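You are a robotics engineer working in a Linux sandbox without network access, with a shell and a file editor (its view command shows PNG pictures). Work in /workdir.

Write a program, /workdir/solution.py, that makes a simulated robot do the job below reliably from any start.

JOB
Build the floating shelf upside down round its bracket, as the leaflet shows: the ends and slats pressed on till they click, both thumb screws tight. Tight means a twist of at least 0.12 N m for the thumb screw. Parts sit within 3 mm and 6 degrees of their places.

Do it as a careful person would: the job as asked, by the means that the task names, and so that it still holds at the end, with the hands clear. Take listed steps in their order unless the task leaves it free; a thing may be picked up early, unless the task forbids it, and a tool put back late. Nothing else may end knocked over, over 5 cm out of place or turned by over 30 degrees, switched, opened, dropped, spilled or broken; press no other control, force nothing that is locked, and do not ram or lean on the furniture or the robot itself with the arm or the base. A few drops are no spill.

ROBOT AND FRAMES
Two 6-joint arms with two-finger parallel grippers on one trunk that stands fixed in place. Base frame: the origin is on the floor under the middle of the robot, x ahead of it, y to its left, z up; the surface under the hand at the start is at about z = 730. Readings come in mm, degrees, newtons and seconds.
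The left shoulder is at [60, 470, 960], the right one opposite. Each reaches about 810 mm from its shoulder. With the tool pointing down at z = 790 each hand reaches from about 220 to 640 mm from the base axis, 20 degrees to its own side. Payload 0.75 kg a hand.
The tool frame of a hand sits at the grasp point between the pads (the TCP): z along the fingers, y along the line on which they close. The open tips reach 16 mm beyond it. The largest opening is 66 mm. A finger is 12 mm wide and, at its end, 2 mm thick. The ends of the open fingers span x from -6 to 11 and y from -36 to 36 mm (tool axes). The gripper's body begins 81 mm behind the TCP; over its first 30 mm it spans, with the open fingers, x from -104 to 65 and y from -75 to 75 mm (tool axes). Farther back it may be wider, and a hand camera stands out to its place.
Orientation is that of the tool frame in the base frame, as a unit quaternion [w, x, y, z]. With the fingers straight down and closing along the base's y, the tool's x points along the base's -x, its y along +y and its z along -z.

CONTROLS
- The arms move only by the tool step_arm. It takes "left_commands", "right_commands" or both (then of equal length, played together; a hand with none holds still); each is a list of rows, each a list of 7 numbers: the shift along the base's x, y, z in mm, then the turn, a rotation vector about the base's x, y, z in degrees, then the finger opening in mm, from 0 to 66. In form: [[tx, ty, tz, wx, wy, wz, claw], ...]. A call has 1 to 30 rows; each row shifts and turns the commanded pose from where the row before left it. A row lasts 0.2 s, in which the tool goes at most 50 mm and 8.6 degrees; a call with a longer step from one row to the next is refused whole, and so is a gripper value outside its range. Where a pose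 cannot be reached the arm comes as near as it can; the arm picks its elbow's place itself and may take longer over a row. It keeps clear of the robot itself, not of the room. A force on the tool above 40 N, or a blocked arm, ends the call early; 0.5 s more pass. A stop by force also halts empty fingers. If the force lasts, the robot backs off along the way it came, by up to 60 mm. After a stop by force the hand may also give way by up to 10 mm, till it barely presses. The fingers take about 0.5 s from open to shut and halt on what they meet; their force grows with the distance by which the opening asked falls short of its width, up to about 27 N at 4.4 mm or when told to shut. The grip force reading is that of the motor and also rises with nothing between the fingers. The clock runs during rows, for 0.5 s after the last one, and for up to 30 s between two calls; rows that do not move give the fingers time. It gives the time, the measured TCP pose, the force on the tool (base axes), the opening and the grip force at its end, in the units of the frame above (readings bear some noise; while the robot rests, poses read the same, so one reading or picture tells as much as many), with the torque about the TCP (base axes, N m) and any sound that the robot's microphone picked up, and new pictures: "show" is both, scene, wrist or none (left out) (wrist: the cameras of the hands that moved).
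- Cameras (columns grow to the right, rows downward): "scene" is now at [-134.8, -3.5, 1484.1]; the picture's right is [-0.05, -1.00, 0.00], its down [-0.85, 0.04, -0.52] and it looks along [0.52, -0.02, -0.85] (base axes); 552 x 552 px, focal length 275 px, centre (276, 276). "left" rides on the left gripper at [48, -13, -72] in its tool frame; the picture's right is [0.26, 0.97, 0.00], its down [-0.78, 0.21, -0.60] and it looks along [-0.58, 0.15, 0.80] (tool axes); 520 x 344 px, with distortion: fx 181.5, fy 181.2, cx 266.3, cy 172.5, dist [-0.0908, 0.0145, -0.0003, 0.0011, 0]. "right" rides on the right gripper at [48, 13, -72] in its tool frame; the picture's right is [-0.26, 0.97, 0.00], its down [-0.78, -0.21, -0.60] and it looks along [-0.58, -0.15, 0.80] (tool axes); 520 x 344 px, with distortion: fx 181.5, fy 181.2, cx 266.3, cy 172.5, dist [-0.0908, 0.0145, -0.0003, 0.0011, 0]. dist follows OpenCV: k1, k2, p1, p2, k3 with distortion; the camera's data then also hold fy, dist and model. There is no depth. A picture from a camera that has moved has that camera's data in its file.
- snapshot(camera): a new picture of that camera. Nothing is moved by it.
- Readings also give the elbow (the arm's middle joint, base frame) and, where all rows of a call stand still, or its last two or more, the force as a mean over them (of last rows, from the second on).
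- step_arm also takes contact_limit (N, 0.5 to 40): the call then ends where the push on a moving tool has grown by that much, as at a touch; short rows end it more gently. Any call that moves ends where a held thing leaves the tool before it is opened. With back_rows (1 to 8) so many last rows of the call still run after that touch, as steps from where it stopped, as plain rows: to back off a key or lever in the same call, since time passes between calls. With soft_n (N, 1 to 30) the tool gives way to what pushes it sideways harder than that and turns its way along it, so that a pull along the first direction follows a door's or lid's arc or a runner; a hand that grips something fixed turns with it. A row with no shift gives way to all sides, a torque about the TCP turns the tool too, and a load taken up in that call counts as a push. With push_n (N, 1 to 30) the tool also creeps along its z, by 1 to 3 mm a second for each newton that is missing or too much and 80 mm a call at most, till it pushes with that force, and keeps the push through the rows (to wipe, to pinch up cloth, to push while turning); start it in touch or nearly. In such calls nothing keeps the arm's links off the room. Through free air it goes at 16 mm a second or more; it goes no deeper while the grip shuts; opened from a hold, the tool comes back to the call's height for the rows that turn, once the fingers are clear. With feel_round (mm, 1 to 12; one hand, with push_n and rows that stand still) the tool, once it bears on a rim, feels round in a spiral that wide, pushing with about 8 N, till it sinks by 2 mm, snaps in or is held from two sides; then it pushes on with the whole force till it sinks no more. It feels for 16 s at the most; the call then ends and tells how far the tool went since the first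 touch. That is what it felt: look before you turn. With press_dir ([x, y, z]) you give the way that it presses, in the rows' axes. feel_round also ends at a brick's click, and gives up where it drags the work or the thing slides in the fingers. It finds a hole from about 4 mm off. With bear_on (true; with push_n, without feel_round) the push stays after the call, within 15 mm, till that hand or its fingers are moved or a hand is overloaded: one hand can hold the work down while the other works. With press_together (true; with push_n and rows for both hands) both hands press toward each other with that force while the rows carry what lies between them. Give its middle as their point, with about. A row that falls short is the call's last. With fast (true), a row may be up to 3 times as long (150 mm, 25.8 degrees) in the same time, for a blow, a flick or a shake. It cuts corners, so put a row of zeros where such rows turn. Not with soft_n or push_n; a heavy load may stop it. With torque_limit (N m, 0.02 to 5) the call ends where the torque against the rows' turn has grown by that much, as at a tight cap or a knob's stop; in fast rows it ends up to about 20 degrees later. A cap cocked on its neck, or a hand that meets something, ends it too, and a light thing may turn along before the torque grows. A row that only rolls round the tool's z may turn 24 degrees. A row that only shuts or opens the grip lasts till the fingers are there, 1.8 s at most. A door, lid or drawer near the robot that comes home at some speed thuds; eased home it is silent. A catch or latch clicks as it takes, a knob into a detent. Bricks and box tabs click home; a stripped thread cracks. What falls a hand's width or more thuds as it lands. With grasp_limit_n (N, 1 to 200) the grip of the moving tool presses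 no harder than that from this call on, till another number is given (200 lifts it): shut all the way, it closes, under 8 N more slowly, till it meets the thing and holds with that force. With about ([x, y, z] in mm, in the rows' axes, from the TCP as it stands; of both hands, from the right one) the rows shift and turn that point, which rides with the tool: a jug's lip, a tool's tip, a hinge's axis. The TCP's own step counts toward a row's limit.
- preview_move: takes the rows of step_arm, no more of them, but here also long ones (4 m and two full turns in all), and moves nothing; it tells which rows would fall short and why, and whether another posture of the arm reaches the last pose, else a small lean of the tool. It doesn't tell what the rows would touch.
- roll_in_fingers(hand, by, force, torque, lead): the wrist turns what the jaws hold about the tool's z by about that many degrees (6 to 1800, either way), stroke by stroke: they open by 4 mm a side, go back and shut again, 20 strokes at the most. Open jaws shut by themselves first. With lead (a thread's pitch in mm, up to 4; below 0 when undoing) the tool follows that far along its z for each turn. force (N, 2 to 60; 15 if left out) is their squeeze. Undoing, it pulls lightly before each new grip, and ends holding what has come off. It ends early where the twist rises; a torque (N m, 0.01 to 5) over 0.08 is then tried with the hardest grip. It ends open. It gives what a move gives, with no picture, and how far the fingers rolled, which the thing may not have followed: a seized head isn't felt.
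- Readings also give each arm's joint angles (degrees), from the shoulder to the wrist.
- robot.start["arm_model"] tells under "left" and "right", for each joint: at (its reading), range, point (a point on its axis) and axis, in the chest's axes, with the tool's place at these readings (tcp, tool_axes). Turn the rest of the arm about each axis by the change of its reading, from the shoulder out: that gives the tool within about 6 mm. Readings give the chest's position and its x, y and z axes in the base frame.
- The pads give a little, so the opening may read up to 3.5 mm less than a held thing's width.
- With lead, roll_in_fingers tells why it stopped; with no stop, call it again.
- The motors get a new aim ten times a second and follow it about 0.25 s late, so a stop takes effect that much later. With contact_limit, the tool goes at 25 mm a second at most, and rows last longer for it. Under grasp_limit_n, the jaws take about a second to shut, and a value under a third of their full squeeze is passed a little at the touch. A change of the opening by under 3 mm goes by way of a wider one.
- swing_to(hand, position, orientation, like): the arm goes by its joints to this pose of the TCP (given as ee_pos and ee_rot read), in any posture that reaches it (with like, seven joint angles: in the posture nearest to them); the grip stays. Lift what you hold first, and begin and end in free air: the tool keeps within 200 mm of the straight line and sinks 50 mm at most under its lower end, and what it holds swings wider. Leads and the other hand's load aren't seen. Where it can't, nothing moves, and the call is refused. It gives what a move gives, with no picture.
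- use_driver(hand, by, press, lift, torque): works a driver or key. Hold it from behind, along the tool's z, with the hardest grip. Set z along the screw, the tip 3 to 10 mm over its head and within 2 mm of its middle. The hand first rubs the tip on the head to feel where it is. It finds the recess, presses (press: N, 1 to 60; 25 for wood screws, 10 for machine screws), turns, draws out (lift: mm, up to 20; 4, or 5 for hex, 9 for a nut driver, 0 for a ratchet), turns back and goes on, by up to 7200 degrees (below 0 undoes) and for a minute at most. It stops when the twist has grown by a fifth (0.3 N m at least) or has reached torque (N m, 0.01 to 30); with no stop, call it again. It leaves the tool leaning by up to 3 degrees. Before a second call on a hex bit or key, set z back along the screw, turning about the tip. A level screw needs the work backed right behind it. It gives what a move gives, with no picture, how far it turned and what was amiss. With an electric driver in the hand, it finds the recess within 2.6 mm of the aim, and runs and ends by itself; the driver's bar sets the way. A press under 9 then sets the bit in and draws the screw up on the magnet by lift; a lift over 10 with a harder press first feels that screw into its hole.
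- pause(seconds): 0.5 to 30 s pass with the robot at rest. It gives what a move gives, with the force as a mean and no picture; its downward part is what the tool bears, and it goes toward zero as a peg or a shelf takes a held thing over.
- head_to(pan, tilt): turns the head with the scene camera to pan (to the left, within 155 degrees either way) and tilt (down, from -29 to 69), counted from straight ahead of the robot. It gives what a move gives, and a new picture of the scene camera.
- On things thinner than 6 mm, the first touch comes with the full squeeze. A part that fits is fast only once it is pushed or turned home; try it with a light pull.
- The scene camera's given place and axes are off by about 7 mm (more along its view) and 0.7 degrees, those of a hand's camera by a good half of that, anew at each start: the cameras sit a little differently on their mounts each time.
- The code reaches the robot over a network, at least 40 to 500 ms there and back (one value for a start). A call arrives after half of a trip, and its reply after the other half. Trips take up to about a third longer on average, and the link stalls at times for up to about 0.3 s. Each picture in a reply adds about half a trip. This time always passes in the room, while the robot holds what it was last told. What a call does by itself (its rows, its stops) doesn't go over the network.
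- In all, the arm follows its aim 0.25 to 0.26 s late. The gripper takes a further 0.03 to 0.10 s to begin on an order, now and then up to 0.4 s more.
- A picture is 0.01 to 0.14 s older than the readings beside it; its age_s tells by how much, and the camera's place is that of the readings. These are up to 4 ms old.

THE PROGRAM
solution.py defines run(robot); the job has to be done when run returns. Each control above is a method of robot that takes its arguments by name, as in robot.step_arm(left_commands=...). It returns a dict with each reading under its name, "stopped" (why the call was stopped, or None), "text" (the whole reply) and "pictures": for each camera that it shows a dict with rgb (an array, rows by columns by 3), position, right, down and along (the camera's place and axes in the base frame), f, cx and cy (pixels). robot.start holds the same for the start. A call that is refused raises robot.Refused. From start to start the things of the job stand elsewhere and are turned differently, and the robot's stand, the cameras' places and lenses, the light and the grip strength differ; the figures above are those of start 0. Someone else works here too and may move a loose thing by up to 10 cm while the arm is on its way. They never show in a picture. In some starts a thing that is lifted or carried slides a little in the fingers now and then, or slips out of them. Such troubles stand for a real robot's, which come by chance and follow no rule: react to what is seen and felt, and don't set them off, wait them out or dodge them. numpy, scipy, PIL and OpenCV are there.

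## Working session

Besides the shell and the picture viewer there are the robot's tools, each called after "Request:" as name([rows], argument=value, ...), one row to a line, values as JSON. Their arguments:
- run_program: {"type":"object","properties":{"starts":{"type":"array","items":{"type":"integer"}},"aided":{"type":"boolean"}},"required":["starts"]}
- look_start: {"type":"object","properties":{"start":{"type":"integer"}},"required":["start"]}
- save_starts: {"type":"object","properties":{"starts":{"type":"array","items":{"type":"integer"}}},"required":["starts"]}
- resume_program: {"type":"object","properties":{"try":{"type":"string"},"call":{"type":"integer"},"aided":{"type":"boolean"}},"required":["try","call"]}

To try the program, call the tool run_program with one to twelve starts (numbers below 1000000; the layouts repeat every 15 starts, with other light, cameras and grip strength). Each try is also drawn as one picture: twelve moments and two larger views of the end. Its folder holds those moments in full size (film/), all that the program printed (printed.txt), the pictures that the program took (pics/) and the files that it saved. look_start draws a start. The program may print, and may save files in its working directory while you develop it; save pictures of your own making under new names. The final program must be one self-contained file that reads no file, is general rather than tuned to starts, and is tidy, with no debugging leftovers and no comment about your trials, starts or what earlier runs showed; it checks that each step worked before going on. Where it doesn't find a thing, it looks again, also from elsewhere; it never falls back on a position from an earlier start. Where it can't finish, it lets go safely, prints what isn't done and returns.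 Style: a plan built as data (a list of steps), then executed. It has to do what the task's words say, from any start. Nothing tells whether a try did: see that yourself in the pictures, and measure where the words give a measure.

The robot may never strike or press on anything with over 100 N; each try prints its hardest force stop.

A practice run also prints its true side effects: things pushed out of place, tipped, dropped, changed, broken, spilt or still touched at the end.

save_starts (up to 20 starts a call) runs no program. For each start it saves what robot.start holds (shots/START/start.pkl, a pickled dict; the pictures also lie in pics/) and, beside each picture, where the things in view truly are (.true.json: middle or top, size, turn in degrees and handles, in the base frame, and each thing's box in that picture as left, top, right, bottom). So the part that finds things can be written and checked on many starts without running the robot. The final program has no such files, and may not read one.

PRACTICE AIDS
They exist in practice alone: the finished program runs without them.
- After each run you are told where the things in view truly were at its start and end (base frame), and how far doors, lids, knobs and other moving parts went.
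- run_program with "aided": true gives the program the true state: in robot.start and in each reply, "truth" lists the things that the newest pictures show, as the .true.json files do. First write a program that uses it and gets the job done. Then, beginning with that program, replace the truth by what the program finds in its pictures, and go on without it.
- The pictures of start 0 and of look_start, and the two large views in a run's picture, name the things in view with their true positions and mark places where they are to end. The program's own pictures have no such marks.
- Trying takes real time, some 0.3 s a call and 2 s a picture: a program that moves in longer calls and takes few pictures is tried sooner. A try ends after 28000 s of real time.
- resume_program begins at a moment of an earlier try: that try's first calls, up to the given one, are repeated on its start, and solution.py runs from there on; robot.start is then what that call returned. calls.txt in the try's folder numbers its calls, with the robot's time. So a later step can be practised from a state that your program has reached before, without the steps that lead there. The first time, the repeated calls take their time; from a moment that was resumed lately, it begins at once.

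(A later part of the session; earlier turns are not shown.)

```bash
cd /workdir; cat src/h_*; cat dev/hooks.py; cat dev/build.py
```

```text
# ---------------------------------------------------------------- grasps, reach and room

LEAFLET_X = 262.0
TRUNK = Shape([(-300, 183, -900, 900, 762, 832)] + [(-100, 175, y - 100, y + 100, 832, 1000) for y in (-470, 470)])


def finger_points():
    """Points on a finger's skin, in the finger's own axes."""
    points = []
    for back in (0, 2, 4, 7, 10, 14, 19, 25, 32, 40, 49, 59):
        for share in np.linspace(0, 1, 4 + back // 10):
            x = -1.5 - 0.36 * back + share * (10 + 0.56 * back)
            outer = 2 + (0.22 + 0.22 * share) * back
            points += [(x, 16.3 - back, out) for out in np.linspace(0.08 * back, outer, 2 + back // 14)]
    return np.array(points)


def box_points(box, spacing):
    ticks = [np.linspace(low, high, int((high - low) / spacing) + 2) for low, high in zip(box[::2], box[1::2])]
    points = np.array(list(itertools.product(*ticks)))
    return points[(np.isclose(points, box[::2]) | np.isclose(points, box[1::2])).any(1)]


FINGER_POINTS = finger_points()
HAND_BOXES = [(-104, 62, -25, 25, -136, -100), (-20, 18, -75, 75, -115, -73), (18, 66, -30, 30, -100, -62)]
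HAND_POINTS = np.concatenate([box_points(box, 14) for box in HAND_BOXES])
HAND_SHAPE = Shape([(-104, 65, -75, 75, -125, -81), (30, 68, -34, 34, -81, -62)])
HAND_ZONE = Shape([np.add(box, (-12, 12) * 3) for box in (*HAND_BOXES, (-20, 20, -35, 35, -75, 16))])
IN_THE_AIR = np.array([pose(matrix, (380, 0, 950)) for matrix in Rotation.random(2500, random_state=0).as_matrix()])
STAND_OFF, CAMERA = 130.0, (48, 0, -72)
BRUSHING = 20.0


def hand_points(opening):
    return np.concatenate([carry(finger_pose(side, opening), FINGER_POINTS) for side in (-1, 1)] + [HAND_POINTS])


OPEN_HAND = hand_points(FULL_OPENING)


class Grasp:
    """A pose of the tool in a part's axes, the width that it holds, and how unwelcome it is."""

    def __init__(self, place, width, cost, droop=0.0, within=2.0, steady=True):
        self.pose, self.width, self.cost, self.droop, self.within, self.steady = place, width, cost, droop, within, steady


def grasps(closing, width, spots, approach, angles, **traits):
    """Grasps at some spots (x, y, z, cost), coming from a fan of directions round the closing axis."""
    result = []
    for (*spot, cost), angle, side in itertools.product(spots, angles, (1, -1)):
        along = rotation_of(closing * angle) @ approach
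        axes = np.stack([np.cross(closing * side, along), closing * side, along], 1)
        result.append(Grasp(pose(axes, spot) @ inverse(PINCH), width, cost + (angle / 30) ** 2, **traits))
    return result


def flat_grasps(shape, closing, width, spots, angles):
    """Grasps at some spots (x, z, cost) of a part that lies on either side."""
    return [grasp for side in (1, -1) for grasp in grasps(
        closing, width, [(x, side * (deep - shape.high[1]), z, cost + deep / 4) for x, z, cost in spots for deep in (8, 10)],
        -side * Y, angles)]


def knob_grasps(closing):
    """Grasps of a screw's knob. Those cost more in which the knob hides the shank from the hand's camera."""
    result = grasps(closing, 22.4, [(0, 0, 27.5, 0), (0, 0, 30, 1), (0, 0, 24.5, 2)], -Z, fan(15, 28, 38, 48))
    for grasp in result:
        aside = np.degrees(np.arccos(unit(carry(grasp.pose, CAMERA))[2]))
        grasp.cost += np.interp(aside, (24, 33), (2.5, 0))
    return result


def fan(*angles):
    return [0, *(side * angle for angle in angles for side in (-1, 1))]


FAN, FLAT_FAN = fan(10, 18, 25, 30, 35), fan(12, 24, 34)
GRASPS = {
    RIB: grasps(Y, 12, [(x, 0, z, z > 25) for x in (-19, 19) for z in (22, 28)] + [(-36, 0, 24, 3), (36, 0, 24, 3)], -Z, FAN)
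    + flat_grasps(RIB, Z, 37, [(x, 18.5, abs(x) / 40) for x in (-26, -14, 14, 26)], FLAT_FAN)
    + flat_grasps(RIB, X, 41.5, [(x, z, 1) for x in (-27.25, 27.25) for z in (32, 35)], FLAT_FAN),
    END: grasps(Y, 14, [(x, 0, z, z > 20) for x in (-22, 22) for z in (18, 24)] + [(-42, 0, 20, 3), (42, 0, 20, 3)], -Z, FAN)
    + flat_grasps(END, Z, 32, [(x, 16, 0) for x in (-14, 14)], FLAT_FAN),
    SPAR: grasps(Y, 12, [(x, 0, z, abs(x) / 30 + (z > 20)) for x in (-85, -30, 30, 85) for z in (18, 24)], -Z, FAN)
    + flat_grasps(SPAR, Z, 32, [(x, 16, abs(x) / 40) for x in (-85, -30, 30, 85)], FLAT_FAN)
    + flat_grasps(SPAR, X, 46.8, [(x, z, 3) for x in (-30, 30) for z in (3, 7)], FLAT_FAN),
    BRACKET: grasps(X, 4, [(-48, y, 17, abs(y) / 15) for y in (-20, 20)], -Z, FAN, droop=0.6),
    SLAT: grasps(Y, 55, [(x, 0, 8.5, abs(x) / 20) for x in (-30, 0, 30)], -Z, FAN[:5], droop=0.3, within=1.2)
    + grasps(Y, 55, [(x, 0, 7.5, abs(x) / 10) for x in (-90, -60, 60, 90)], -Z, FAN[:5], droop=0.3, within=1.2, steady=False)
    + flat_grasps(SLAT, Z, 6, [(x, 3, 0) for x in (-60, 60)], FLAT_FAN),
    SCREW: [grasp for closing in ring(0, 0, 0, 1, 24)[:12]
            for grasp in knob_grasps(closing) + grasps(closing, 5, [(0, 0, 9, 0)], Z, fan(18, 33, 48, 68, 90))],
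    PANEL: grasps(X, 8, [(56, y, 36, abs(y) / 100) for y in range(-150, 151, 50)], -Z, FAN)
    + grasps(Y, 47.3, [(x, y, z, 2) for x in (-36, 0) for y in (-30, 30) for z in (12.5, 13.8)], -Z, FAN),
}
GRASPS[DRILLED] = GRASPS[SLAT]


def alike(shape, place):
    """The poses in which a shape looks the same as in this one."""
    return [place @ turn(Z, angle) for angle in range(0, 360, {SCREW: 30, BRACKET: 360}.get(shape, 180))]


def strain(arm, tool):
    """How near a pose, or each of a stack, is to the limits of an arm: infinite beyond them."""
    joints = arm.joints_for(tool)
    cost = (np.maximum(75 - joints[..., 2], 0) / 22) ** 2 + (np.maximum(40 - joints[..., 4], 0) / 15) ** 2
    return np.where(((joints > EASY_LOW) & (joints < EASY_HIGH)).all(-1), cost, np.inf)


def room(bench, points, *apart):
    """How far some points stay from the table, the robot, the leaflet and the things on the bench."""
    result = min(points[:, 2].min() - TABLE_Z, TRUNK.clearance(carry(inverse(bench.trunk), points)).min())
    if bench.board.found:
        result = min(result, LEAFLET_X - carry(inverse(bench.board.pose), points)[:, 0].max())
    points = points[points[:, 2] < TABLE_Z + 130]
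    for body in bench.bodies if len(points) else ():
        if body not in apart and not isinstance(getattr(body, "on", None), Arm):
            result = min(result, body.shape.clearance(carry(inverse(body.pose), points)).min())
    return result


def off_trunk(bench, tool):
    """How far a hand that comes down to a pose stays from the robot, which takes its fingers to be open."""
    points = carry(inverse(bench.trunk) @ tool, OPEN_HAND)
    return min(TRUNK.clearance(points + height * (Z - 0.1 * X)).min() for height in (0, 30, 65))


def opening_for(bench, tool, width, body, *apart):
    """The opening that leaves the most room between the fingers, a body and all else, and that room."""
    choices = []
    for opening in np.unique(np.minimum(width + np.array([5, 8, 11, 15]), FULL_OPENING)):
        points = carry(tool, hand_points(opening))
        own = body.shape.clearance(carry(inverse(body.pose), points)).min()
        choices.append((opening, min(room(bench, points, *apart), own) if own > 0.3 else -9))
    return max(choices, key=lambda choice: np.ceil(2 * choice[1]) + choice[0] / 100)


class Stop:
    """A pose at which a part is to be taken or left, and what each grasp costs each arm there."""

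    def __init__(self, bench, part, place, seat=False, lift=0.0):
        self.bench, self.part, self.place, self.lift, self.rooms = bench, part, place, lift, {}
        self.apart = [part]
        self.tools = place @ np.array([grasp.pose for grasp in GRASPS[part.shape]])
        self.costs = np.array([strain(arm, self.tools) * (1 if seat else 0.5) for arm in bench.arms])
        self.costs += [BRUSHING * (seat and not grasp.steady) for grasp in GRASPS[part.shape]]
        self.costs[:, tilt(self.tools) < 127] = np.inf
        for leg in bench.failed_legs:
            if leg.start.part.shape is part.shape:
                unlike = norm((self.tools - place @ leg.grasp.pose)[:, :3, :3].reshape(-1, 9))
                self.costs[bench.arms.index(leg.arm)] += 0.5 * np.exp(-(unlike / 0.4) ** 2)

    def extra(self, _, index):
        """What a grasp costs besides, for lack of room. As a last resort a finger may brush something."""
        if index not in self.rooms:
            width = GRASPS[self.part.shape][index].width
            tool = moved(self.tools[index], Z * self.lift)
            body = Body(self.part.shape, [Link(moved(self.place, Z * self.lift))])
            clear = off_trunk(self.bench, tool)
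            shut = room(self.bench, carry(tool, hand_points(width)), *self.apart)
            free = min(clear, shut, opening_for(self.bench, tool, width, body, *self.apart)[1]) if clear > 0.3 else -9
            self.rooms[index] = np.inf if free < -2.5 else 2 / free if free > 0.3 else BRUSHING + 4 * (0.3 - free)
        return self.rooms[index]

    def brushes(self, grasp):
        return self.extra(None, GRASPS[self.part.shape].index(grasp)) >= BRUSHING


def hands_apart(still, width, moving, opening):
    """How far a hand that comes to a pose along its fingers stays from one that holds still."""
    points = np.concatenate([carry(inverse(still) @ moving @ shift(z=-back), hand_points(opening)) for back in (0, 25)])
    fingers = min(FINGER.clearance(carry(inverse(finger_pose(side, width)), points)).min() for side in (-1, 1))
    return min(fingers, HAND_SHAPE.clearance(points).min() - 18)


class Passing:
    """Stands for a stop at which one hand takes a part that it then passes to the other, turned over."""

    def __init__(self, stop):
        self.stop, self.bench, self.part, self.place, self.ways = stop, stop.bench, stop.part, stop.place, {}
        self.givers = [list(itertools.islice(ranked(stop, side), 12)) for side in (1, 0)]
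        self.costs = np.array([np.full(len(stop.tools), givers[0][0] + 4 if givers else np.inf) for givers in self.givers])

    def extra(self, side, index):
        if (side, index) not in self.ways:
            taker, taken, best = self.bench.arms[side], GRASPS[self.part.shape][index], (np.inf,)
            for cost, given in self.givers[side]:
                cost -= self.givers[side][0][0]
                if cost < best[0] and given.pose[:3, 2] @ taken.pose[:3, 2] < 0.1:
                    apart = min(hands_apart(a.pose, a.width, b.pose, b.width + 16) for a, b in ((given, taken), (taken, given)))
                    if apart > 4 and cost + 12 / apart < best[0]:
                        awkward, place = meeting_place((taker.other, given), (taker, taken))
                        best = min(best, (cost + 12 / apart + awkward, given, place), key=lambda way: way[0])
            self.ways[side, index] = best
        return self.ways[side, index][0]


def meeting_place(*holds):
    """The cost and the pose of a part in the air where both arms hold it most easily, each from its side."""
    middle = np.mean([(grasp.pose @ PINCH)[:3, 3] for _, grasp in holds], 0)
    places, costs = IN_THE_AIR @ shift(*-middle), 0
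    for arm, grasp in holds:
        tools = places @ grasp.pose
        costs = costs + 0.5 * strain(arm, tools) + 0.1 * strain(arm, tools @ shift(z=-STAND_OFF))
        costs = costs + 2 * (1 + tools[:, 1, 2] * SIDES[arm.hand]) + (abs(arm.joints_for(tools)[:, 3]) / 120) ** 4
    best = np.nan_to_num(costs, nan=np.inf, posinf=np.inf).argmin()
    return np.nan_to_num(costs[best], nan=np.inf, posinf=np.inf), places[best]


def ranked(stop, side):
    """The grasps that an arm can use at a stop, each with its cost, roughly the best first."""
    choices = GRASPS[stop.part.shape]
    costs = stop.costs[side] + [grasp.cost for grasp in choices]
    usable = [k for k in np.argsort(costs)[:np.isfinite(costs).sum()] if np.isfinite(stop.extra(side, k))]
    return sorted(((costs[k] + stop.extra(side, k), choices[k]) for k in usable), key=lambda choice: choice[0])


Leg = collections.namedtuple("Leg", "cost arm grasp start goal", defaults=(None,) * 4)


def cheapest(legs):
    return min(legs, key=lambda leg: leg.cost, default=Leg(np.inf))


def best_leg(start, goal, limit=np.inf):
    """The best arm and grasp with which to carry a part from one stop to another."""
    choices = GRASPS[start.part.shape]
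    costs, best = start.costs + goal.costs + [grasp.cost for grasp in choices], Leg(np.inf)
    for side, index in zip(*np.unravel_index(np.argsort(costs, None), costs.shape)):
        cost = costs[side, index]
        if cost >= min(best.cost, limit):
            break
        for stop in (start, goal):
            cost += stop.extra(side, index) if cost < min(best.cost, limit) else 0
        if cost < min(best.cost, limit):
            best = Leg(cost, start.bench.arms[side], choices[index], start, goal)
    return best


Hole = collections.namedtuple("Hole", "base place depth")


def holes(bench):
    """The holes of the block and the bushes of the seated slat in which no screw stands."""
    slats = [part for part in bench.parts if part.shape is DRILLED and part.fast]
    every = [Hole(bench.panel, slat.link.value @ shift(x, 0, 6), THREAD_START) for slat in slats for x in ARMS]
    every += [Hole(bench.block, shift(*at), BLOCK_DEPTH) for at in BLOCK_HOLES]
    screws = [part for part in bench.parts if part.shape is SCREW and not isinstance(part.on, Arm)]
    return [hole for hole in every if all(norm((standing_in(hole) - part.pose)[:2, 3]) > 18 for part in screws)]


def standing_in(hole):
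    return hole.base.pose @ hole.place @ shift(z=-hole.depth)


def hole_near(bench, point):
    return next((hole for hole in holes(bench) if norm(standing_in(hole)[:2, 3] - point[:2]) < 10), None)


def resting_places(bench, part):
    """Upright poses in which a part may be left: a screw in a hole, and the bracket on its rail."""
    board = bench.board.pose
    if part.shape is SCREW:
        return np.array([place for hole in holes(bench) for place in alike(SCREW, standing_in(hole))]).reshape(-1, 4, 4)
    if part.shape is BRACKET:
        return board @ np.array([shift(x, y) for x in (-104, -98) for y in range(-45, 46, 9)])
    headings = np.array([turn(Z, angle) for angle in range(0, 360, 15)])
    places = np.array([shift(x, y) for x in range(-160, 161, 16) for y in range(-384, 385, 16)])[:, None] @ headings
    reach = abs(places[..., :2, :2] @ part.shape.corners[:, :2].T + places[..., :2, 3:]).max(-1)
    return board @ places[(reach < (172, 397)).all(-1)]


def free_spots(bench, part, keep_out):
    """Poses in which a part may be left with room round it, each with a cost for being tight."""
    places, upright = resting_places(bench, part), part.shape not in (SCREW, BRACKET)
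    places = places[bench.random.permutation(len(places))[:8000]]
    rim = box_points((*np.c_[part.shape.low, part.shape.high][:2].ravel(), 4, 16), 14) if upright else part.shape.points[::3]
    points = places[:, None, :3, 3] + rim @ places[:, :3, :3].transpose(0, 2, 1)
    obstacles = [other for other in bench.parts if other is not part and (part.shape is not SCREW or other in bench.loose())]
    obstacles += keep_out + [Body(Shape(RAILS), bench.board.chain), bench.block] * upright
    free = np.full(len(places), 60.0)
    for body in obstacles:
        free = np.minimum(free, body.shape.clearance(carry(inverse(body.pose), points.reshape(-1, 3))).reshape(-1, len(rim)).min(1))
    return [(25 / left, place) for left, place in zip(free, places) if left > (7 if upright else 1.5)]


def best_detour(start, keep_out, onward=()):
    """The best leg to a free spot. Its cost includes that of going on from there to one of some stops."""
    bench, part, options = start.bench, start.part, []
    own = np.array([grasp.cost for grasp in GRASPS[part.shape]])
    for cost, place in free_spots(bench, part, keep_out)[:1200]:
        stop, cost = Stop(bench, part, place), cost + norm(place[:3, 3] - start.place[:3, 3]) / 300
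        later = min(((stop.costs + goal.costs + own).min() for goal in onward), default=0)
        options.append((cost + later + (start.costs + stop.costs + own).min(), cost, stop))
    best = Leg(np.inf)
    for tried, (least, cost, stop) in enumerate(sorted(options, key=lambda option: option[0])):
        if least >= best.cost - 0.5 or (tried > 50 and best.arm) or tried > 400:
            break
        leg = best_leg(start, stop, best.cost - cost)
        if leg.arm:
            cost += leg.cost
            cost += cheapest(best_leg(stop, goal, best.cost - cost) for goal in onward).cost if onward else 0
            best = cheapest([best, leg._replace(cost=cost)])
    return best


def travel(bench, arm, target, within=4.0):
    """Takes an arm through free air to a pose, in the lowest arc that clears everything."""
    goal = arm.joints_for(target)
    if np.isnan(goal).any():
        raise Trouble(f"the {arm.hand} arm does not reach")
    points = hand_points(max(arm.width, arm.opening))[::3]
    if arm.held:
        points = np.r_[points, carry(arm.held.link.value, arm.held.shape.points[::4])]
    least = min(room(bench, carry(arm.pose, points)) - 2, room(bench, carry(target, points)) - 2, 18)
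    shares = np.linspace(0, 1, 61)[:, None]
    for rise in (0, 3, 6, 10, 15, 22):
        along = ((shares - 0.12) / 0.76).clip(0, 1) if rise else shares
        arc = np.minimum(np.minimum(shares, 1 - shares) / 0.12, 1)
        path = arm.joints + (goal - arm.joints) * along - arc * (0, rise, 0, 0, -rise, 0)
        tools = [arm.true_pose(joints) for joints in path]
        if room(bench, np.concatenate([carry(tool, points) for tool in tools[2:-2:2]])) > least:
            break
    steps = np.array([gap(a, b) for a, b in zip(tools, tools[1:])])
    way = np.r_[0, np.cumsum(np.maximum(norm(steps[:, :3]) / (30 if arm.held else 42), norm(steps[:, 3:]) / 8))]
    count = int(way[-1] + 2)
    ticks = np.interp(np.arange(1, count + 1), [0, 1, count - 1, count], [0, 0.5, count - 1.5, count - 1])
    rows = np.array([np.interp(ticks * way[-1] / (count - 1), way, column) for column in path.T]).T
    arm.follow(list(rows), rest=1)
    arm.go(target, within)


def park(bench, arm):
    place = shift(270, 500 * SIDES[arm.hand], 960) @ DOWN
    if arm.miss(place) > 60:
        travel(bench, arm, place, 30)
import pickle,os,time,traceback
np.set_printoptions(precision=2,suppress=True,linewidth=220)
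START=int(os.getcwd().split('start')[-1]) if 'start' in os.getcwd() else 0
LOG=open('dev.txt','w',buffering=1) if 'start' in os.getcwd() else None
STATE={'t':0,'n':0,'calls':0}
def NOTE(*a): pass
def say(*a): print('[%d c%d]'%(STATE['t'],STATE['calls']),*[('%.2f'%x if isinstance(x,(float,np.floating)) else re.sub(r'(?<=\[) +|(?<= ) +| +(?=\])','',str(x))) for x in a],file=LOG)
def _draw(view,s=1.5):
    im=cv2.resize(np.ascontiguousarray(view.rgb[...,::-1]),None,fx=s,fy=s,interpolation=cv2.INTER_CUBIC)
    for m in gather([view],None,2,4):
        hit=(m.strength*np.exp(-.5*(m.offsets/.9)**4)).max(1)
        for p,h in zip(m.pixels,hit): cv2.circle(im,tuple(np.int32(((p+.5)*s-.5)*16)),12,(0,255,0) if h>.3 else (255,0,255),-1,cv2.LINE_AA,4)
    return np.ascontiguousarray(im[::-1,::-1]) if view.rgb.shape[0]!=view.rgb.shape[1] else im
_look=Bench.look
def _hook_look(self,arm,sought=None,*a,**k):
    t=time.process_time(); before=arm.pose; old={p:p.link.value for p in self.bodies}; v=_look(self,arm,sought,*a,**k); t=time.process_time()-t
    STATE['n']+=1; n=STATE['n']; im=_draw(v); cv2.putText(im,'%d t%d %s'%(n,STATE['t'],arm.hand),(4,14),0,.5,(0,255,255),1); cv2.imwrite('v%03d.jpg'%n,im)
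    txt=' '.join('%s:%.2f/%d%s'%(p.name,*agreement([v],p),str(gap(old[p],p.link.value).round(1))+_terr(p)) for p in dict.fromkeys([*(sought or {}),*([arm.held] if arm.held else [])]) if p in old)
    txt+=''.join(' ABS:%s%d'%(p.name[:4],p.absences) for p in self.unsteady() if p.absences)
    say('  look',n,arm.hand[0],'%.1fs'%t,gap(before,arm.pose).round(1),'P%.2f/%d B%.2f/%d'%(*agreement([v],self.panel),*agreement([v],self.board)),txt)
    pickle.dump(dict(rgb=v.rgb,focal=v.focal,centre=v.centre,dist=v.dist,tool=arm.pose,mount=arm.mount.value,width=arm.width,hand=arm.hand,truth=STATE.get('truth'),old=[old.get(p) for p in self.parts],board=self.board.pose,block=self.block.pose,joints=arm.joints,errors=arm.errors,parts=[(p.name,p.pose,'arm' if isinstance(p.on,Arm) else p.on and p.on.name) for p in self.parts]),open('v%03d.pkl'%n,'wb'))
    return v
Bench.look=_hook_look
CL=[]; _call=Arm.call
def _hook_call(self,control,**o):
    q=self.joints; r=_call(self,control,**o); CL.append((self.hand,control,o,q,self.joints,self.aim,self.wound,self.held and self.held.name,r['stopped'],r.get(self.hand+'_force'))); len(CL)%200 or pickle.dump(CL,open('cl.pkl','wb')); STATE['t']=r['t']; STATE['calls']+=1
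    extra=[l for l in r['text'].split('\n') if not any(l.startswith(k) for k in ('t:','left_','right_','left j','right j','chest','head pan','truth'))]
    extra=[l for l in extra if not l.startswith('stops so far')]
    if extra or r['stopped']: say('  >>',control,' | '.join(extra)[:300])
    return r
Arm.call=_hook_call
_view=Bench.view
class _Tap:
    def __init__(s,r): s.r=r
    def snapshot(s,**k): x=s.r.snapshot(**k); STATE['truth']=x.get('truth') or []; return x
def _hook_view(self,arm):
    STATE['calls']+=1; r=self.robot; self.robot=_Tap(r)
    try: return _view(self,arm)
    finally: self.robot=r
def _terr(p):
    T=[x for x in STATE.get('truth',[]) if dict(slat='plain',end='end piece').get(p.name,p.name) in x['name'] and p.name not in('board','block')]
    if not T: return ''
    x=min(T,key=lambda x:norm(p.middle-x['centre'])); tilt=np.degrees(np.arccos(np.clip(p.pose[2,2],-1,1)))
    return ' E%s t%.1f/%d'%(str((p.middle-x['centre']).round(1)),tilt,x['tilt'])
Bench.view=_hook_view
def tru(arm,*keys):
    return ' '.join('%s(%d,%d,%d)y%dt%d'%(k[0],*x['centre'],x['yaw'],x['tilt']) for k in keys for x in arm.reply.get('truth') or [] if k in x['name'])

_run=run
def run(robot):
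    t=time.process_time()
    try: _run(robot)
    except Exception: say('CRASH',traceback.format_exc())
    say('END cpu',time.process_time()-t)

# ---- practice only: starts 1000..1999 let parts fall on purpose
if 1000<=START<2000:
    _rng=np.random.default_rng(START); _take=take_hold; _follow=Arm.follow; DOOM={'n':0}
    def take_hold(arm,part,grasp,refuge):
        _take(arm,part,grasp,refuge)
        if part.name!='panel' and DOOM['n']<5 and _rng.random()<(0.45 if 'slat' in part.name or 'screw' in part.name or part.name in('bracket','spar') else 0.2): DOOM['t']=STATE['t']+_rng.uniform(1,13); DOOM['part']=part
        else: DOOM['part']=None
    def _doomed_follow(self,path,rest=0,push=None,**o):
        if self.held and self.held is DOOM.get('part') and STATE['t']+0.2*len(path)+0.5>DOOM['t']:
            DOOM['part']=None
            if push is None and not np.isnan(path).any():
                k=int(np.clip((DOOM['t']-STATE['t'])/0.2,1,len(path))); _follow(self,path[:k]); DOOM['n']+=1
                say('DROP',self.held.name,self.held.middle)
                self.grip(min(self.width+12,66)); self.send([],rest=3); self.grip(0); self.start_afresh()
                raise Trouble('dropped on purpose')
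        return _follow(self,path,rest,push,**o)
    Arm.follow=_doomed_follow

# ---- practice only: starts 2000..2999 turn a screw into its bush's thread before it is backed out
if 2000<=START<3000:
    _back=back_out
    def back_out(arm):
        tools=[tool_for(arm,arm.held.pose@turn(Z,-a)) for a in (3,6,9,9)]
        if all(strain(arm,t)<np.inf for t in tools): arm.through(tools,push=load(arm,-1*Z,arm.held.middle))
        say('TWISTED',tru(arm,'screw','panel')); _back(arm)
import glob,sys
# build.py [upto-letter] [extra files]: concatenates src into solution.py
up=sys.argv[1] if len(sys.argv)>1 else 'z'
t=''.join(open(f).read().rstrip('\n')+'\n\n\n' for f in sorted(glob.glob('/workdir/src/*.py')) if f.split('/')[-1][0]<=up)+''.join(open(f).read().rstrip('\n')+'\n\n\n' for f in sys.argv[2:])
open('/workdir/solution.py','w').write(t.rstrip('\n')+'\n'); compile(t,'solution.py','exec'); print(t.count('\n'),'lines')
```

```bash
cd /workdir; cat src/i1_*; cat dev/ed.py; cat dev/dry.py
```

```text
# ---------------------------------------------------------------- finding things anywhere on the bench

BINS, NEAREST_X, OTHER_KIT_Y = 12, 212.0, -462.0
SCREW_LEANS = [UPRIGHT, HEADLONG] + [turn(Z, way) @ turn(Y, lean) for lean in (20, 42, 66, 94, 120)
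                                     for way in range(0, 360, 45)]
SURVEYED = (-250, 260, -440, 470, 0, 0)
DIRECTIONS = np.float32(IN_THE_AIR[:300, :3, 2])
KNOB, BRASS = np.array([0, 0, 25.5]), np.float32([-0.8, 1.8, -1])
SHADES = {RIB: (0.85, 9), SPAR: (0.85, 9), END: (0, 0.65), SLAT: (0, 0.8), DRILLED: (0, 0.8)}


def resting(shape, face, level=0.0):
    """The pose of a shape that rests on a face, with its middle over the origin."""
    points = carry(face, shape.corners)
    low, high = points.min(0), points.max(0)
    return shift(*-(low + high)[:2] / 2, level - low[2]) @ face


def upright_enough(shape, places):
    """The flat and wide parts are not taken to lie on their backs."""
    return tilt(places) < (181 if shape in (RIB, SPAR, END) else 105)


def evenly(owners, count):
    """Picks some of the points on a shape's edges, a long edge counting for little more than a short one."""
    worth = np.cumsum(1 / (1 + np.bincount(owners)[owners] * EDGE_STEP / (2 * EDGE_WORTH)))
    return np.searchsorted(worth, (np.arange(count) + 0.5) * worth[-1] / count)


@functools.cache
def probes(shape):
    """Points on a shape's edges, the steps along those edges, and which are seen from each direction."""
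    chosen = evenly(shape.owners, 80)
    seen = [~shape.hides(3000 * way, shape.points[chosen]) for way in DIRECTIONS]
    return np.float32(shape.points[chosen]), np.float32(shape.steps[chosen]), np.array(seen)


def top_marks(shape, place, count=56):
    """Points on a shape's upper level edges, and the headings of those edges."""
    points, steps = carry(place, shape.points), shape.steps @ place[:3, :3].T
    eye = carry(inverse(place), place[:3, 3] + (1, 2, 5000))
    keep = (abs(steps[:, 2]) < 0.3) & ~shape.hides(eye, carry(inverse(place), points + Z), 0.5)
    chosen = np.flatnonzero(keep)[evenly(shape.owners[keep], count)]
    return points[chosen], np.degrees(np.arctan2(steps[chosen, 1], steps[chosen, 0]))


def stray_edges(view):
    """Which pixels are free of the fingers, and the edges in them that no known body accounts for."""
    free = np.ones(view.rgb.shape[:2], np.uint8)
    for finger in view.fingers:
        for hull in FINGER.hulls:
            outline_pixels = cv2.convexHull(view.pixels(carry(finger.pose, hull)).clip(-2000, 2000).astype(np.int32))
            cv2.fillConvexPoly(free, outline_pixels, 0)
    free = cv2.erode(free, np.ones((7, 7), np.uint8))
    along_x, along_y, scale = view.slopes
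    slopes = np.stack([along_x, along_y], -1) * scale[..., None, None]
    edges = cv2.Canny(*np.int16(1000 * np.moveaxis(slopes, -1, 0)), 12, 24, L2gradient=True) * free
    for marks in gather([view], None, 1, 3):
        for pixel in marks.pixels.round().astype(int):
            cv2.circle(edges, tuple(pixel), 2, 0, -1)
    rows, columns = np.nonzero(edges)
    slopes, pixels = slopes[rows, columns], np.c_[columns, rows]
    normals = unit(slopes[np.arange(len(slopes)), norm(slopes).argmax(1)])
    contrast = (slopes ** 2).sum((1, 2))
    return free, view.rays(pixels), view.rays(pixels + normals[:, ::-1] * (-1, 1)), contrast / (contrast + 0.045 ** 2)


def edge_cells(here, near, strength, size):
    """A grid that holds, for each heading, the edges that run from some places toward places near them."""
    cells, found = here.round().astype(int), np.zeros((*size, BINS), np.float32)
    inside = ((cells >= 0) & (cells < size)).all(1)
    headings = np.arctan2(*(near - here).T[::-1])[inside] / np.pi * BINS
    for rounded in (np.floor, np.ceil):
        np.maximum.at(found, (*cells[inside].T, rounded(headings).astype(int) % BINS), strength[inside])
    return cv2.dilate(found, np.ones((3, 3), np.uint8))


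def against_clutter(cells):
    """By how many percent the edges of a grid stand out from those round them, with the heading first."""
    percent = 100 * cv2.GaussianBlur(cells, (0, 0), 0.7) - 70 * cv2.blur(cells, (15, 15))
    return np.ascontiguousarray(np.moveaxis(percent.round(), 2, 0), np.int8)


class Traces:
    """The stray edges of a view, on a picture without distortion."""

    SIZE, LENS = np.array([700, 460]), np.array([[180, 0, 350], [0, 180, 230], [0, 0, 1.0]])

    def __init__(self, view, rays, beside, strength):
        self.eye, self.lens = view.pose[:3, 3], self.LENS @ view.pose[:3, :3].T
        here, near = ((r @ self.lens.T)[:, :2] / (r @ self.lens[2])[:, None] for r in (rays, beside))
        self.field = against_clutter(edge_cells(here, near, strength, self.SIZE))
        self.field[:, [0, -1]] = self.field[:, :, [0, -1]] = 0
        canvas = np.zeros(self.SIZE[::-1], np.uint8)
        canvas[tuple(here[strength > 0.15].round().clip(0, self.SIZE - 1).astype(int).T[::-1])] = 1
        ends = cv2.HoughLinesP(canvas, 1, np.radians(0.5), 15, minLineLength=20, maxLineGap=5)
        ends = np.zeros((0, 2, 2)) if ends is None else ends.reshape(-1, 2, 2)
        self.segments = np.dstack([ends, np.ones((len(ends), 2))]) @ np.linalg.inv(self.lens).T

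    def score(self, points, steps):
        """How strongly an edge runs along each step, at each point."""
        (x, y, z), (dx, dy, dz) = (np.moveaxis(np.float32(a) @ np.float32(self.lens.T), -1, 0)
                                   for a in (points - np.float32(self.eye), steps))
        x, y = x / np.maximum(z, 1), y / np.maximum(z, 1)
        ways = (np.arctan2(dy - y * dz, dx - x * dz) * (BINS / np.pi) + (BINS + 0.5)).astype(np.int32) % BINS
        x, y = ((a + 0.5).clip(0, size - 1).astype(np.int32) for a, size in zip((x, y), self.SIZE))
        return self.field[ways, x, y] * np.float32(0.01)


class Chart:
    """What some views show, laid out on level planes over an area (x0, x1, y0, y1)."""

    def __init__(self, views, area, step):
        self.views, self.step, self.layers = views, step, {}
        self.grid = np.stack(np.meshgrid(np.arange(*area[:2], step), np.arange(*area[2:], step), indexing="ij"), -1)
        self.edges = [stray_edges(view) for view in views]

    def lay_out(self, view, image, z):
        points = carry(inverse(view.pose), np.dstack([self.grid, np.full(self.grid.shape[:2], z)]))
        pixels = np.where(points[..., 2:] > 0.3 * norm(points)[..., None], view.project(points), -9)
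        return cv2.remap(image.astype(np.float32), pixels.astype(np.float32), None, cv2.INTER_LINEAR)

    def worth(self, z):
        """How much each view counts at each place: nothing behind the fingers, and little far away."""
        result = [self.lay_out(view, free, z) / (1 + (norm(self.grid - view.pose[:2, 3]) / (view.pose[2, 3] - z)) ** 4)
                  for view, (free, *_) in zip(self.views, self.edges)]
        return result / (sum(result) + 0.3 * np.max(result, 0) + 0.05)

    def weights(self):
        return self.worth(BOARD_Z + 20)

    def layer(self, z):
        """For each heading, how well the views agree that an edge runs at this height."""
        z = 3 * round(z / 3)
        if z not in self.layers:
            total = np.zeros((*self.grid.shape[:2], BINS), np.float32)
            for view, weight, (_, rays, beside, strength) in zip(self.views, self.weights, self.edges):
                eye = view.pose[:3, 3]
                here, near = [eye[:2] + r[:, :2] * (z - eye[2]) / np.minimum(r[:, 2:], -0.01) for r in (rays, beside)]
                here, near = (here - self.grid[0, 0]) / self.step, (near - self.grid[0, 0]) / self.step
                total += edge_cells(here, near, strength, total.shape[:2]) * weight[..., None]
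            self.layers[z] = against_clutter(total)
        return self.layers[z]

    def peaks(self, scores, count):
        tops = (scores == cv2.dilate(scores, np.ones((7, 7), np.uint8))) & (scores > 0)
        return [tuple(cell) for cell in np.argwhere(tops)[np.argsort(-scores[tops])[:count]]]

    def matches(self, shape, place, angles, allowed, count):
        """The best scores and poses for a shape that is turned about the vertical and shifted."""
        points, headings = top_marks(shape, place)
        layers, size = [self.layer(z) for z in points[:, 2]], np.array(allowed.shape)
        best, turned = np.zeros(size, np.int16), np.zeros(size)
        first, last = np.argwhere(allowed).min(0), np.argwhere(allowed).max(0) + 1
        for angle in angles:
            total = np.zeros(size, np.int16)
            offsets = (carry(turn(Z, angle), points)[:, :2] / self.step).round().astype(int)
            lows, highs = np.maximum(-offsets, first), np.minimum(size - offsets, last)
            ways = ((headings + angle) / 180 * BINS).round().astype(int) % BINS
            for layer, way, (i, j), (a, b), (c, d) in zip(layers, ways, offsets.tolist(), lows.tolist(), highs.tolist()):
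                if c > a and d > b:
                    total[a:c, b:d] += layer[way, a + i:c + i, b + j:d + j]
            turned[total > best] = angle
            np.maximum(best, total, out=best)
        best = np.float32(best * allowed / (100 * len(points)))
        return [(best[cell], shift(*self.grid[cell]) @ turn(Z, turned[cell]) @ place) for cell in self.peaks(best, count)]

    def traces(self):
        return [Traces(view, *edges[1:]) for view, edges in zip(self.views, self.edges)]

    def traces_near(self, point):
        return sorted(self.traces, key=lambda traces: norm(traces.eye - point))[:4]

    def lines(self):
        """The ends of the straight stray edges on which the views agree best, at any slope."""
        heights, shares, found = np.arange(TABLE_Z + 3, TABLE_Z + 110, 3), np.linspace(0, 1, 12)[:, None], []
        for own in self.traces:
            for rays in own.segments[(own.segments[..., 2] < -0.2 * norm(own.segments)).all(1)]:
                first, last = (own.eye + ray * ((heights - own.eye[2]) / ray[2])[:, None] for ray in rays)
                spans, middle = (last - first[:, None]).reshape(-1, 1, 3), (first[8] + last[8]) / 2
                if (middle[:2] > self.grid[0, 0]).all() and (middle[:2] < self.grid[-1, -1]).all():
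                    points = np.repeat(first, len(last), 0)[:, None] + spans * shares
                    scores = sum(other.score(points, spans).mean(1) for other in self.traces_near(middle) if other is not own)
                    scores *= abs(unit(spans[:, 0])[:, 2]) < 0.8
                    best = scores.argmax()
                    found.append((scores[best] * min(norm(spans[best, 0]), 90) ** 0.5, points[best, [0, -1]]))
        lines = []
        for _, ends in sorted(found, key=lambda line: -line[0]):
            if len(lines) < 80 and all(norm(np.cross(ends - a, unit(b - a))).max() > 4 for a, b in lines):
                lines.append(ends)
        return lines

    def rate(self, shape, places):
        """How well the stray edges bear out a shape in each of a stack of poses."""
        (points, steps, seen), axes = probes(shape), np.float32(places).transpose(0, 2, 1)
        points, steps, scores = points @ axes[:, :3, :3] + axes[:, None, 3, :3], steps @ axes[:, :3, :3], []
        for traces in self.traces_near(points[0].mean(0)):
            ways = np.einsum("nij,nj->ni", axes[:, :3, :3], np.float32(traces.eye) - axes[:, 3, :3])
            shown = seen[(ways @ DIRECTIONS.T).argmax(1)]
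            scores.append((traces.score(points, steps) * shown).sum(1) / (shown.sum(1) + 4))
        return (np.mean(scores, 0) - 0.3 * np.std(scores, 0)) * (points[..., 2].min(1) > TABLE_Z - 4)

    def tumbled(self, shape, lines, count):
        """The best scores and poses, at any tilt, for a shape that has a long edge along one of some lines."""
        random, found, axis = np.random.default_rng(0), [], np.eye(3)[np.argmax(shape.high - shape.low)]
        spots = shape.points[(norm(shape.edges[:, 1] - shape.edges[:, 0])[shape.owners] > 30) & (abs(shape.steps @ axis) > 1)]
        jolts = np.r_[np.where(axis, 4, 1.2), np.where(axis, 3, 200 / np.ptp(shape.corners @ axis))]
        for first, last in lines:
            senses = Rotation.concatenate([Rotation.align_vectors(way, axis)[0] for way in (last - first, first - last)])
            turns = senses[np.arange(10000) % 2] * Rotation.from_rotvec(np.outer(random.uniform(0, 2 * np.pi, 10000), axis))
            places = poses(turns, (first + last) / 2 - turns.apply(random.choice(spots, len(turns))))
            for size in (1.5, 1.5, 1, 1, 0.5):
                places = places[np.argsort(-self.rate(shape, places) * upright_enough(shape, places))[:30]]
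                steps = random.normal(size=(900, 6)) * jolts * size
                places = np.r_[places, np.repeat(places, 30, 0) @ poses(Rotation.from_rotvec(steps[:, 3:], True), steps[:, :3])]
            found.append((self.rate(shape, places[:1])[0], places[0]))
        return sorted(found, key=lambda match: -match[0])[:count]

    def brass(self, count):
        """The best scores and places for a brass knob."""
        heights, found = np.arange(TABLE_Z + 6, TABLE_Z + 92, 6), []
        tints = [np.log(cv2.GaussianBlur(view.rgb.astype(np.float32), (0, 0), 1) + 8) @ BRASS for view in self.views]
        for z in heights:
            total = 0
            for view, tint, weight in zip(self.views, tints, self.worth(z)):
                tint = cv2.GaussianBlur(self.lay_out(view, tint, z), (0, 0), 4 / self.step)
                spots = cv2.morphologyEx(tint, cv2.MORPH_TOPHAT, np.ones((int(34 / self.step) | 1,) * 2, np.uint8))
                round_it = np.zeros((int(44 / self.step) | 1,) * 2, np.uint8)
                cv2.circle(round_it, (len(round_it) // 2,) * 2, len(round_it) // 2, 1)
                total = total + weight * np.minimum(spots, tint - cv2.dilate(tint, round_it)).clip(0, 0.3)
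            found.append(total)
        best, level = np.max(found, 0).astype(np.float32), np.argmax(found, 0)
        best[level == len(heights) - 1] = 0
        return [(best[cell], np.r_[self.grid[cell], heights[level[cell]]]) for cell in self.peaks(best, count)]


def floor_under(bench, spots):
    """The height of the table, the board or the panel under each of some spots."""
    result = np.full(spots.shape[:-1], TABLE_Z)
    for body, top in ((bench.board, 0), (bench.panel, 10)):
        local = carry(inverse(body.pose), np.concatenate([spots, result[..., None]], -1))
        result[(abs(local[..., :2]) < body.shape.high[:2]).all(-1) & body.found] = BOARD_Z + top
    return result


def overlap(part, others):
    """The share of a part's outline that lies well inside other things. A screw may stand in a hole."""
    points = carry(part.pose, part.shape.points[part.shape.points[:, 2] > (20 if part.shape is SCREW else -1)])
    inside = [other.shape.clearance(carry(inverse(other.pose), points)) < -2.5 for other in others]
    near = [other.shape not in (BOARD, PANEL, BRACKET) and norm(other.middle - part.middle) < 12 for other in others]
    return max(np.any([points[:, 2] < TABLE_Z - 4, *inside], 0).mean(), any(near))


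def nearest_views(views, part, count=5):
    points = carry(part.pose, part.shape.points[::9]) * (1, 1, 0) + (part.middle[2] + 22) * Z
    seeing = [view for view in views if view.sees(points, border=12).mean() > 0.3]
    return sorted(seeing, key=lambda view: norm(view.pose[:3, 3] - part.middle))[:count]


def try_out(views, part, spread):
    """Fits a part that the views do not yet hold, and tells how well they bear it out."""
    views = [copy.copy(view) for view in views]
    for view in views:
        view.bodies = [*view.bodies, part]
    Fit(views, [part], {part.link: part.level_spread(*spread)}).seek(rounds=4, tries=400).refine()
    share, count = agreement(views, part)
    return share * count / (count + 8)


def wrong_shade(views, part):
    """By how much a part's upper side, against the whole picture, is too light or too dark for its kind."""
    top = max((carry(part.pose, hull) for hull in part.shape.hulls), key=lambda hull: np.ptp(hull, axis=0).max())
    points, ratios = (top + 2 * top.mean(0)) / 3, []
    for view in views:
        columns, rows = view.pixels(points).round().clip(0, view.size - 1).astype(int).T
        ratios.append(np.median(view.rgb[rows, columns].mean(1)) / np.percentile(view.rgb.mean(2), 70))
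    return abs(np.median(ratios) - np.clip(np.median(ratios), *SHADES.get(part.shape, (0, 9))))


def assembly(bench):
    """The shape of the panel with all that is seated on it."""
    placed = [(PANEL, np.eye(4))] + [(part.shape, part.link.value) for part in bench.kit if part.seat is not None]
    return Shape(lines=[edge for shape, place in placed for edge in carry(place, shape.edges)],
                 hulls=[carry(place, hull) for shape, place in placed for hull in shape.hulls])


def resting_guesses(bench, chart, kind):
    """Fitted poses in which a missing part may rest on a face, as parts, each with its score."""
    shape = assembly(bench) if kind is bench.panel else kind.shape
    count, floor, matches = len(bench.missing(kind.name)), floor_under(bench, chart.grid), []
    for face, level in RESTS[kind.shape]:
        allowed = (abs(floor - level) < (13 if level > BOARD_Z + 10 else 1)) & (chart.grid[..., 0] > NEAREST_X)
        if allowed.any():
            whole_turn = face is FLAT or kind.shape in (BRACKET, PANEL)
            angles = range(0, 360 if whole_turn else 180, 2 if np.ptp(shape.corners) > 200 else 4)
            matches += chart.matches(shape, resting(shape, face, level), angles, allowed, count + 2)
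    matches.sort(key=lambda match: -match[0])
    for match, place in matches[:2 * count + 2] + [(0.3, part.pose) for part in bench.missing(kind.name) if part.seen_before]:
        part = Part(kind.name, shape, place)
        if views := nearest_views(chart.views, part):
            at_rest, place, height = try_out(views, part, (2, 2)), part.pose, part.middle[2]
            free = try_out(views, part, (1, 1, 2.5, 3))
            if kind is bench.panel or free < at_rest + 0.1 or part.middle[2] < height + 4:
                part.put(place)
            score = (at_rest + free) / 2 + match - 0.4 - wrong_shade(views, part)
            NOTE('rest', kind.name, match, at_rest, free, score, part.middle, tilt(part.pose))
            yield score, part


def tumbled_guesses(bench, chart, kind):
    """Fitted poses at any tilt for a missing part, also with its outline the other way up."""
    shape, middle = kind.shape, (kind.shape.low + kind.shape.high) / 2
    lines = [ends for ends in chart.lines if (abs(carry(inverse(bench.board.pose), ends.mean(0)) + 25 * X) < (210, 430, 99)).all()]
    for _, place in chart.tumbled(shape, lines[:20], len(bench.missing(kind.name)) + 2):
        for face in (UPRIGHT, HEADLONG):
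            part = Part(kind.name, shape, place @ shift(*middle) @ face @ shift(*-middle))
            if upright_enough(shape, part.pose) and (views := nearest_views(chart.views, part)):
                try_out(views, part, (3, 1.5, 3, 2))
                score = try_out(views, part, (1, 1, 1, 1)) + 0.5 * chart.rate(shape, part.pose[None])[0] - 0.22
                NOTE('tumb', kind.name, _, score, part.middle, tilt(part.pose))
                yield score - wrong_shade(views, part) - 0.04 * (tilt(part.pose) > 120), part


def guesses(bench, chart, kind):
    """Where a missing part may be. One that was lost, or sought in vain before, may have tumbled."""
    found = list(resting_guesses(bench, chart, kind))
    if kind is not bench.panel and (kind.seen_before or bench.searches):
        found += tumbled_guesses(bench, chart, kind)
    return [(score + 0.1 * (kind.shape is DRILLED), part) for score, part in found]


def enough(bench):
    """The score at which a part counts as found. It is lower after searches in vain."""
    return max(0.5 - 0.04 * bench.searches, 0.38)


def chart_of(bench, views, area):
    """A chart of what the views show besides the things that are known."""
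    for view in views:
        view.bodies = [body for body in bench.bodies if not isinstance(body.on, Arm)] + view.fingers
    return Chart(views, area, 2.5)


def find_parts(bench, views, area):
    """Takes up the missing parts that the views show well, and gives names and places that are in doubt."""
    doubts = []
    for shapes in ((PANEL,), (BRACKET, DRILLED, SLAT, SPAR), (END, RIB)):
        kinds = {part.name: part for part in bench.missing() if part.shape in shapes}
        chart = chart_of(bench, views, area.clip(*surveyed_area(bench).reshape(2, 2).T.repeat(2, 1))) if kinds else None
        found = [guess for kind in kinds.values() for guess in guesses(bench, chart, kind)]
        for score, guess in sorted(found, key=lambda guess: -guess[0]):
            if bench.missing(guess.name) and overlap(guess, bench.bodies) < 0.1:
                if score > enough(bench) - 0.17 * (guess.name == "panel"):
                    bench.missing(guess.name)[0].put(guess.pose)
                    say('found', guess.name, score, guess.middle, tilt(guess.pose))
                elif score > 0.25:
                    doubts.append((guess.name, guess.middle))
    if bench.missing("thumb screw"):
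        doubts += [("thumb screw", knob) for knob in knobs(bench, chart_of(bench, views, area))[:6]]
    return doubts


def knobs(bench, chart):
    """The places of brass things that are neither a known screw nor a bush, the likeliest first."""
    known = [carry(part.pose, KNOB) for part in bench.parts if part.shape is SCREW]
    known += [carry(part.pose, (x, 0, 6)) for part in bench.parts if part.shape is DRILLED and not part.fast for x in ARMS]
    return [knob for tint, knob in chart.brass(12) if carry(inverse(bench.board.pose), knob)[1] > OTHER_KIT_Y
            and tint > 0.05 and all(norm((knob - place)[:2]) > 16 for place in known)]


def misplaced(bench, screw):
    """How much speaks against a pose of a screw, whose shank goes only into a bush or the block."""
    shank = carry(screw.pose, np.outer(range(5, 20), Z))
    depths = [body.shape.clearance(carry(inverse(body.pose), shank)) for body in bench.bodies if body is not bench.block]
    pierces = np.min([shank[:, 2] - TABLE_Z, *depths]) < -1.5 and not hole_near(bench, shank[0])
    return overlap(screw, bench.bodies) + 0.25 * pierces


def screw_guesses(bench, views, knob):
    """Fitted poses for a screw with its knob at a place, as parts, each with its score.

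    It is likeliest to stand in a hole, and else to stand upright. A bush is of brass too, but lies lower.
    """
    trials = [Part("thumb screw", SCREW, shift(*knob) @ lean @ shift(*-KNOB)) for lean in [UPRIGHT, *SCREW_LEANS]]
    upright, hole = trials.pop(0), hole_near(bench, knob)
    if hole:
        sunk = Part("thumb screw", SCREW)
        sunk.put(standing_in(hole), hole.base)
        yield try_out(views, sunk, (1.5, 0, 2.5 if hole.base is bench.panel else 1)) + 0.1, sunk
        if hole.base is bench.panel and knob[2] < standing_in(hole)[2, 3] + hole.depth + 6:
            return
    yield try_out(views, upright, (2.5, 0, 6)) + 0.05 - misplaced(bench, upright), upright
    trials = [trial for trial in trials if carry(trial.pose, SCREW.corners)[:, 2].min() > TABLE_Z - 8]
    trials.sort(key=lambda trial: -try_out(views, trial, (2, 8, 5, 8)) + misplaced(bench, trial))
    for trial in trials[:4]:
        yield try_out(views, trial, (1, 4, 1.5, 4)) - misplaced(bench, trial), trial


def find_screw(bench, views, point):
    """Takes up a screw that some close views show near a point."""
    for knob in knobs(bench, chart_of(bench, views, around(point, 60)))[:1]:
        found = list(screw_guesses(bench, views, knob))
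        say('screw', knob, [(round(float(score), 2), int(tilt(trial.pose)), trial.on and trial.on.name) for score, trial in found])
        score, guess = max(found, key=lambda guess: guess[0])
        if score > max(enough(bench), 0.47):
            bench.missing("thumb screw")[0].put(guess.pose, guess.on)


def surveyed_area(bench):
    points = carry(bench.board.pose, corners(SURVEYED))
    return np.c_[points.min(0), points.max(0)][:2].ravel()


def around(point, reach):
    return np.add.outer(point[:2], (-reach, reach)).ravel()
def ed(f,*pairs):
    f='/workdir/src/'+f if '/' not in f else f
    import glob
    f=glob.glob(f+'*')[0]; t=open(f).read()
    for a,b in zip(pairs[::2],pairs[1::2]):
        assert t.count(a)==1,(t.count(a),a)
        t=t.replace(a,b)
    open(f,'w').write(t)
def fn(f,name,new,end=None):
    "replaces a top-level def/class or (indented) method by name"
    import glob,re
    f=glob.glob('/workdir/src/'+f+'*')[0]; t=open(f).read()
    m=list(re.finditer(r'^( *)(def|class) %s\b'%name,t,re.M)); assert len(m)==1,(name,len(m)); m=m[0]
    e=re.compile(r'\n\n+ {0,%d}\S'%len(m[1])).search(t,m.end())
    while e and len(m[1])==0 and t[e.start():e.end()].count('\n')<3: e=re.compile(r'\n\n+\S').search(t,e.end())
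    open(f,'w').write(t[:m.start()]+new.strip('\n')+(t[e.start():] if e else '\n'))
exec(open('/workdir/dev/lib.py').read())
import json
def tru(*a): return ''
def true_part_pose(x):
    n=x['name']; c=np.array(x['centre'],float); nm,sh=[(a,b) for a,b,_ in KIT if a in n][0]
    R=turn(Z,x['yaw']+(90 if sh in (RIB,END,PANEL,BRACKET) else 0))
    if x['tilt']:
        if sh is SCREW: R=turn(Z,TILTWAY(c))@turn(Y,x['tilt'])
        elif sh is BRACKET: R=R@turn(Y,x['tilt'])
        elif sh is RIB: R=turn(Z,-90)@turn(X,90)
        else: R=R@turn(X,90)
    return nm,shift(*c)@R@shift(*-(sh.low+sh.high)/2)
def fake(s,noise=0):
    f=glob.glob(f'shots/{s}/**/*scene*.true.json',recursive=True)
    th=json.load(open(f[0])); th=th if isinstance(th,list) else th.get('things',th)
    st=pickle.load(open(f'shots/{s}/start.pkl','rb'))
    class R: start=st
    b=Bench(R); bd=[x for x in th if 'board' in x['name']][0]; b.board.put(shift(*bd['centre'][:2],739)@turn(Z,bd['yaw']+90))
    b.block.put(b.board.pose@BLOCK_PLACE)
    global TILTWAY
    TILTWAY=lambda c: 180 if c[0]-bd["centre"][0]>170 else 270
    for x in th:
        if any(a in x['name'] for a,*_ in KIT):
            nm,P=true_part_pose(x); b.missing(nm)[0].put(P)
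    b.surveyed=True; return b
LEGS=[]
def set_out(bench,leg):
    part=leg.start.part; x=''
    if isinstance(leg.start,Passing):
        _,given,place=leg.start.ways[bench.arms.index(leg.arm),GRASPS[part.shape].index(leg.grasp)]
        x='PASS'; say(leg.arm.other.joints_for(place@given.pose),leg.arm.joints_for(place@leg.grasp.pose),hands_apart(given.pose,given.width,leg.grasp.pose,leg.grasp.width+16))
    LEGS.append('%s%s:%s%.0f'%(x,part.name[0],leg.arm.hand[0].upper(),leg.cost)); leg.arm.held=part
def put_down(bench,arm,place):
    LEGS[-1]+='>(%d,%d)'%tuple(carry(inverse(bench.board.pose),place[:3,3])[:2]); arm.held.put(place); arm.held=None
real_confirm=confirm_panel
def confirm_panel(bench,arm=None): bench.knocked=False
def drag(bench,t):
    leg=best_leg(Stop(bench,bench.panel,bench.panel.pose),Stop(bench,bench.panel,t,lift=80)); LEGS.append('DRAG%d:%.0f'%(round(gap(bench.board.pose,t)[1]),leg.cost)); bench.panel.put(t)
if __name__=='__main__':
  for s in [int(a) for a in sys.argv[1:] if a[0]!='-']:
    b=fake(s); t=time.process_time(); LEGS.clear()
    try:
        while (step:=next_step(b)):
            if step.act is fit:
                arm,seat=fetch(b,step.name,step.seat,step.lift); p=arm.held; arm.held=None; p.put(b.panel.pose@seat@shift(z=-20*(p.shape is SCREW)),b.panel); p.seat=step.seat; p.fast=True
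            else: step.act(b,step)
    except Trouble as e: LEGS.append('TROUBLE '+str(e))
    print(s,'%.0fs'%(time.process_time()-t),*LEGS,flush=True)
```

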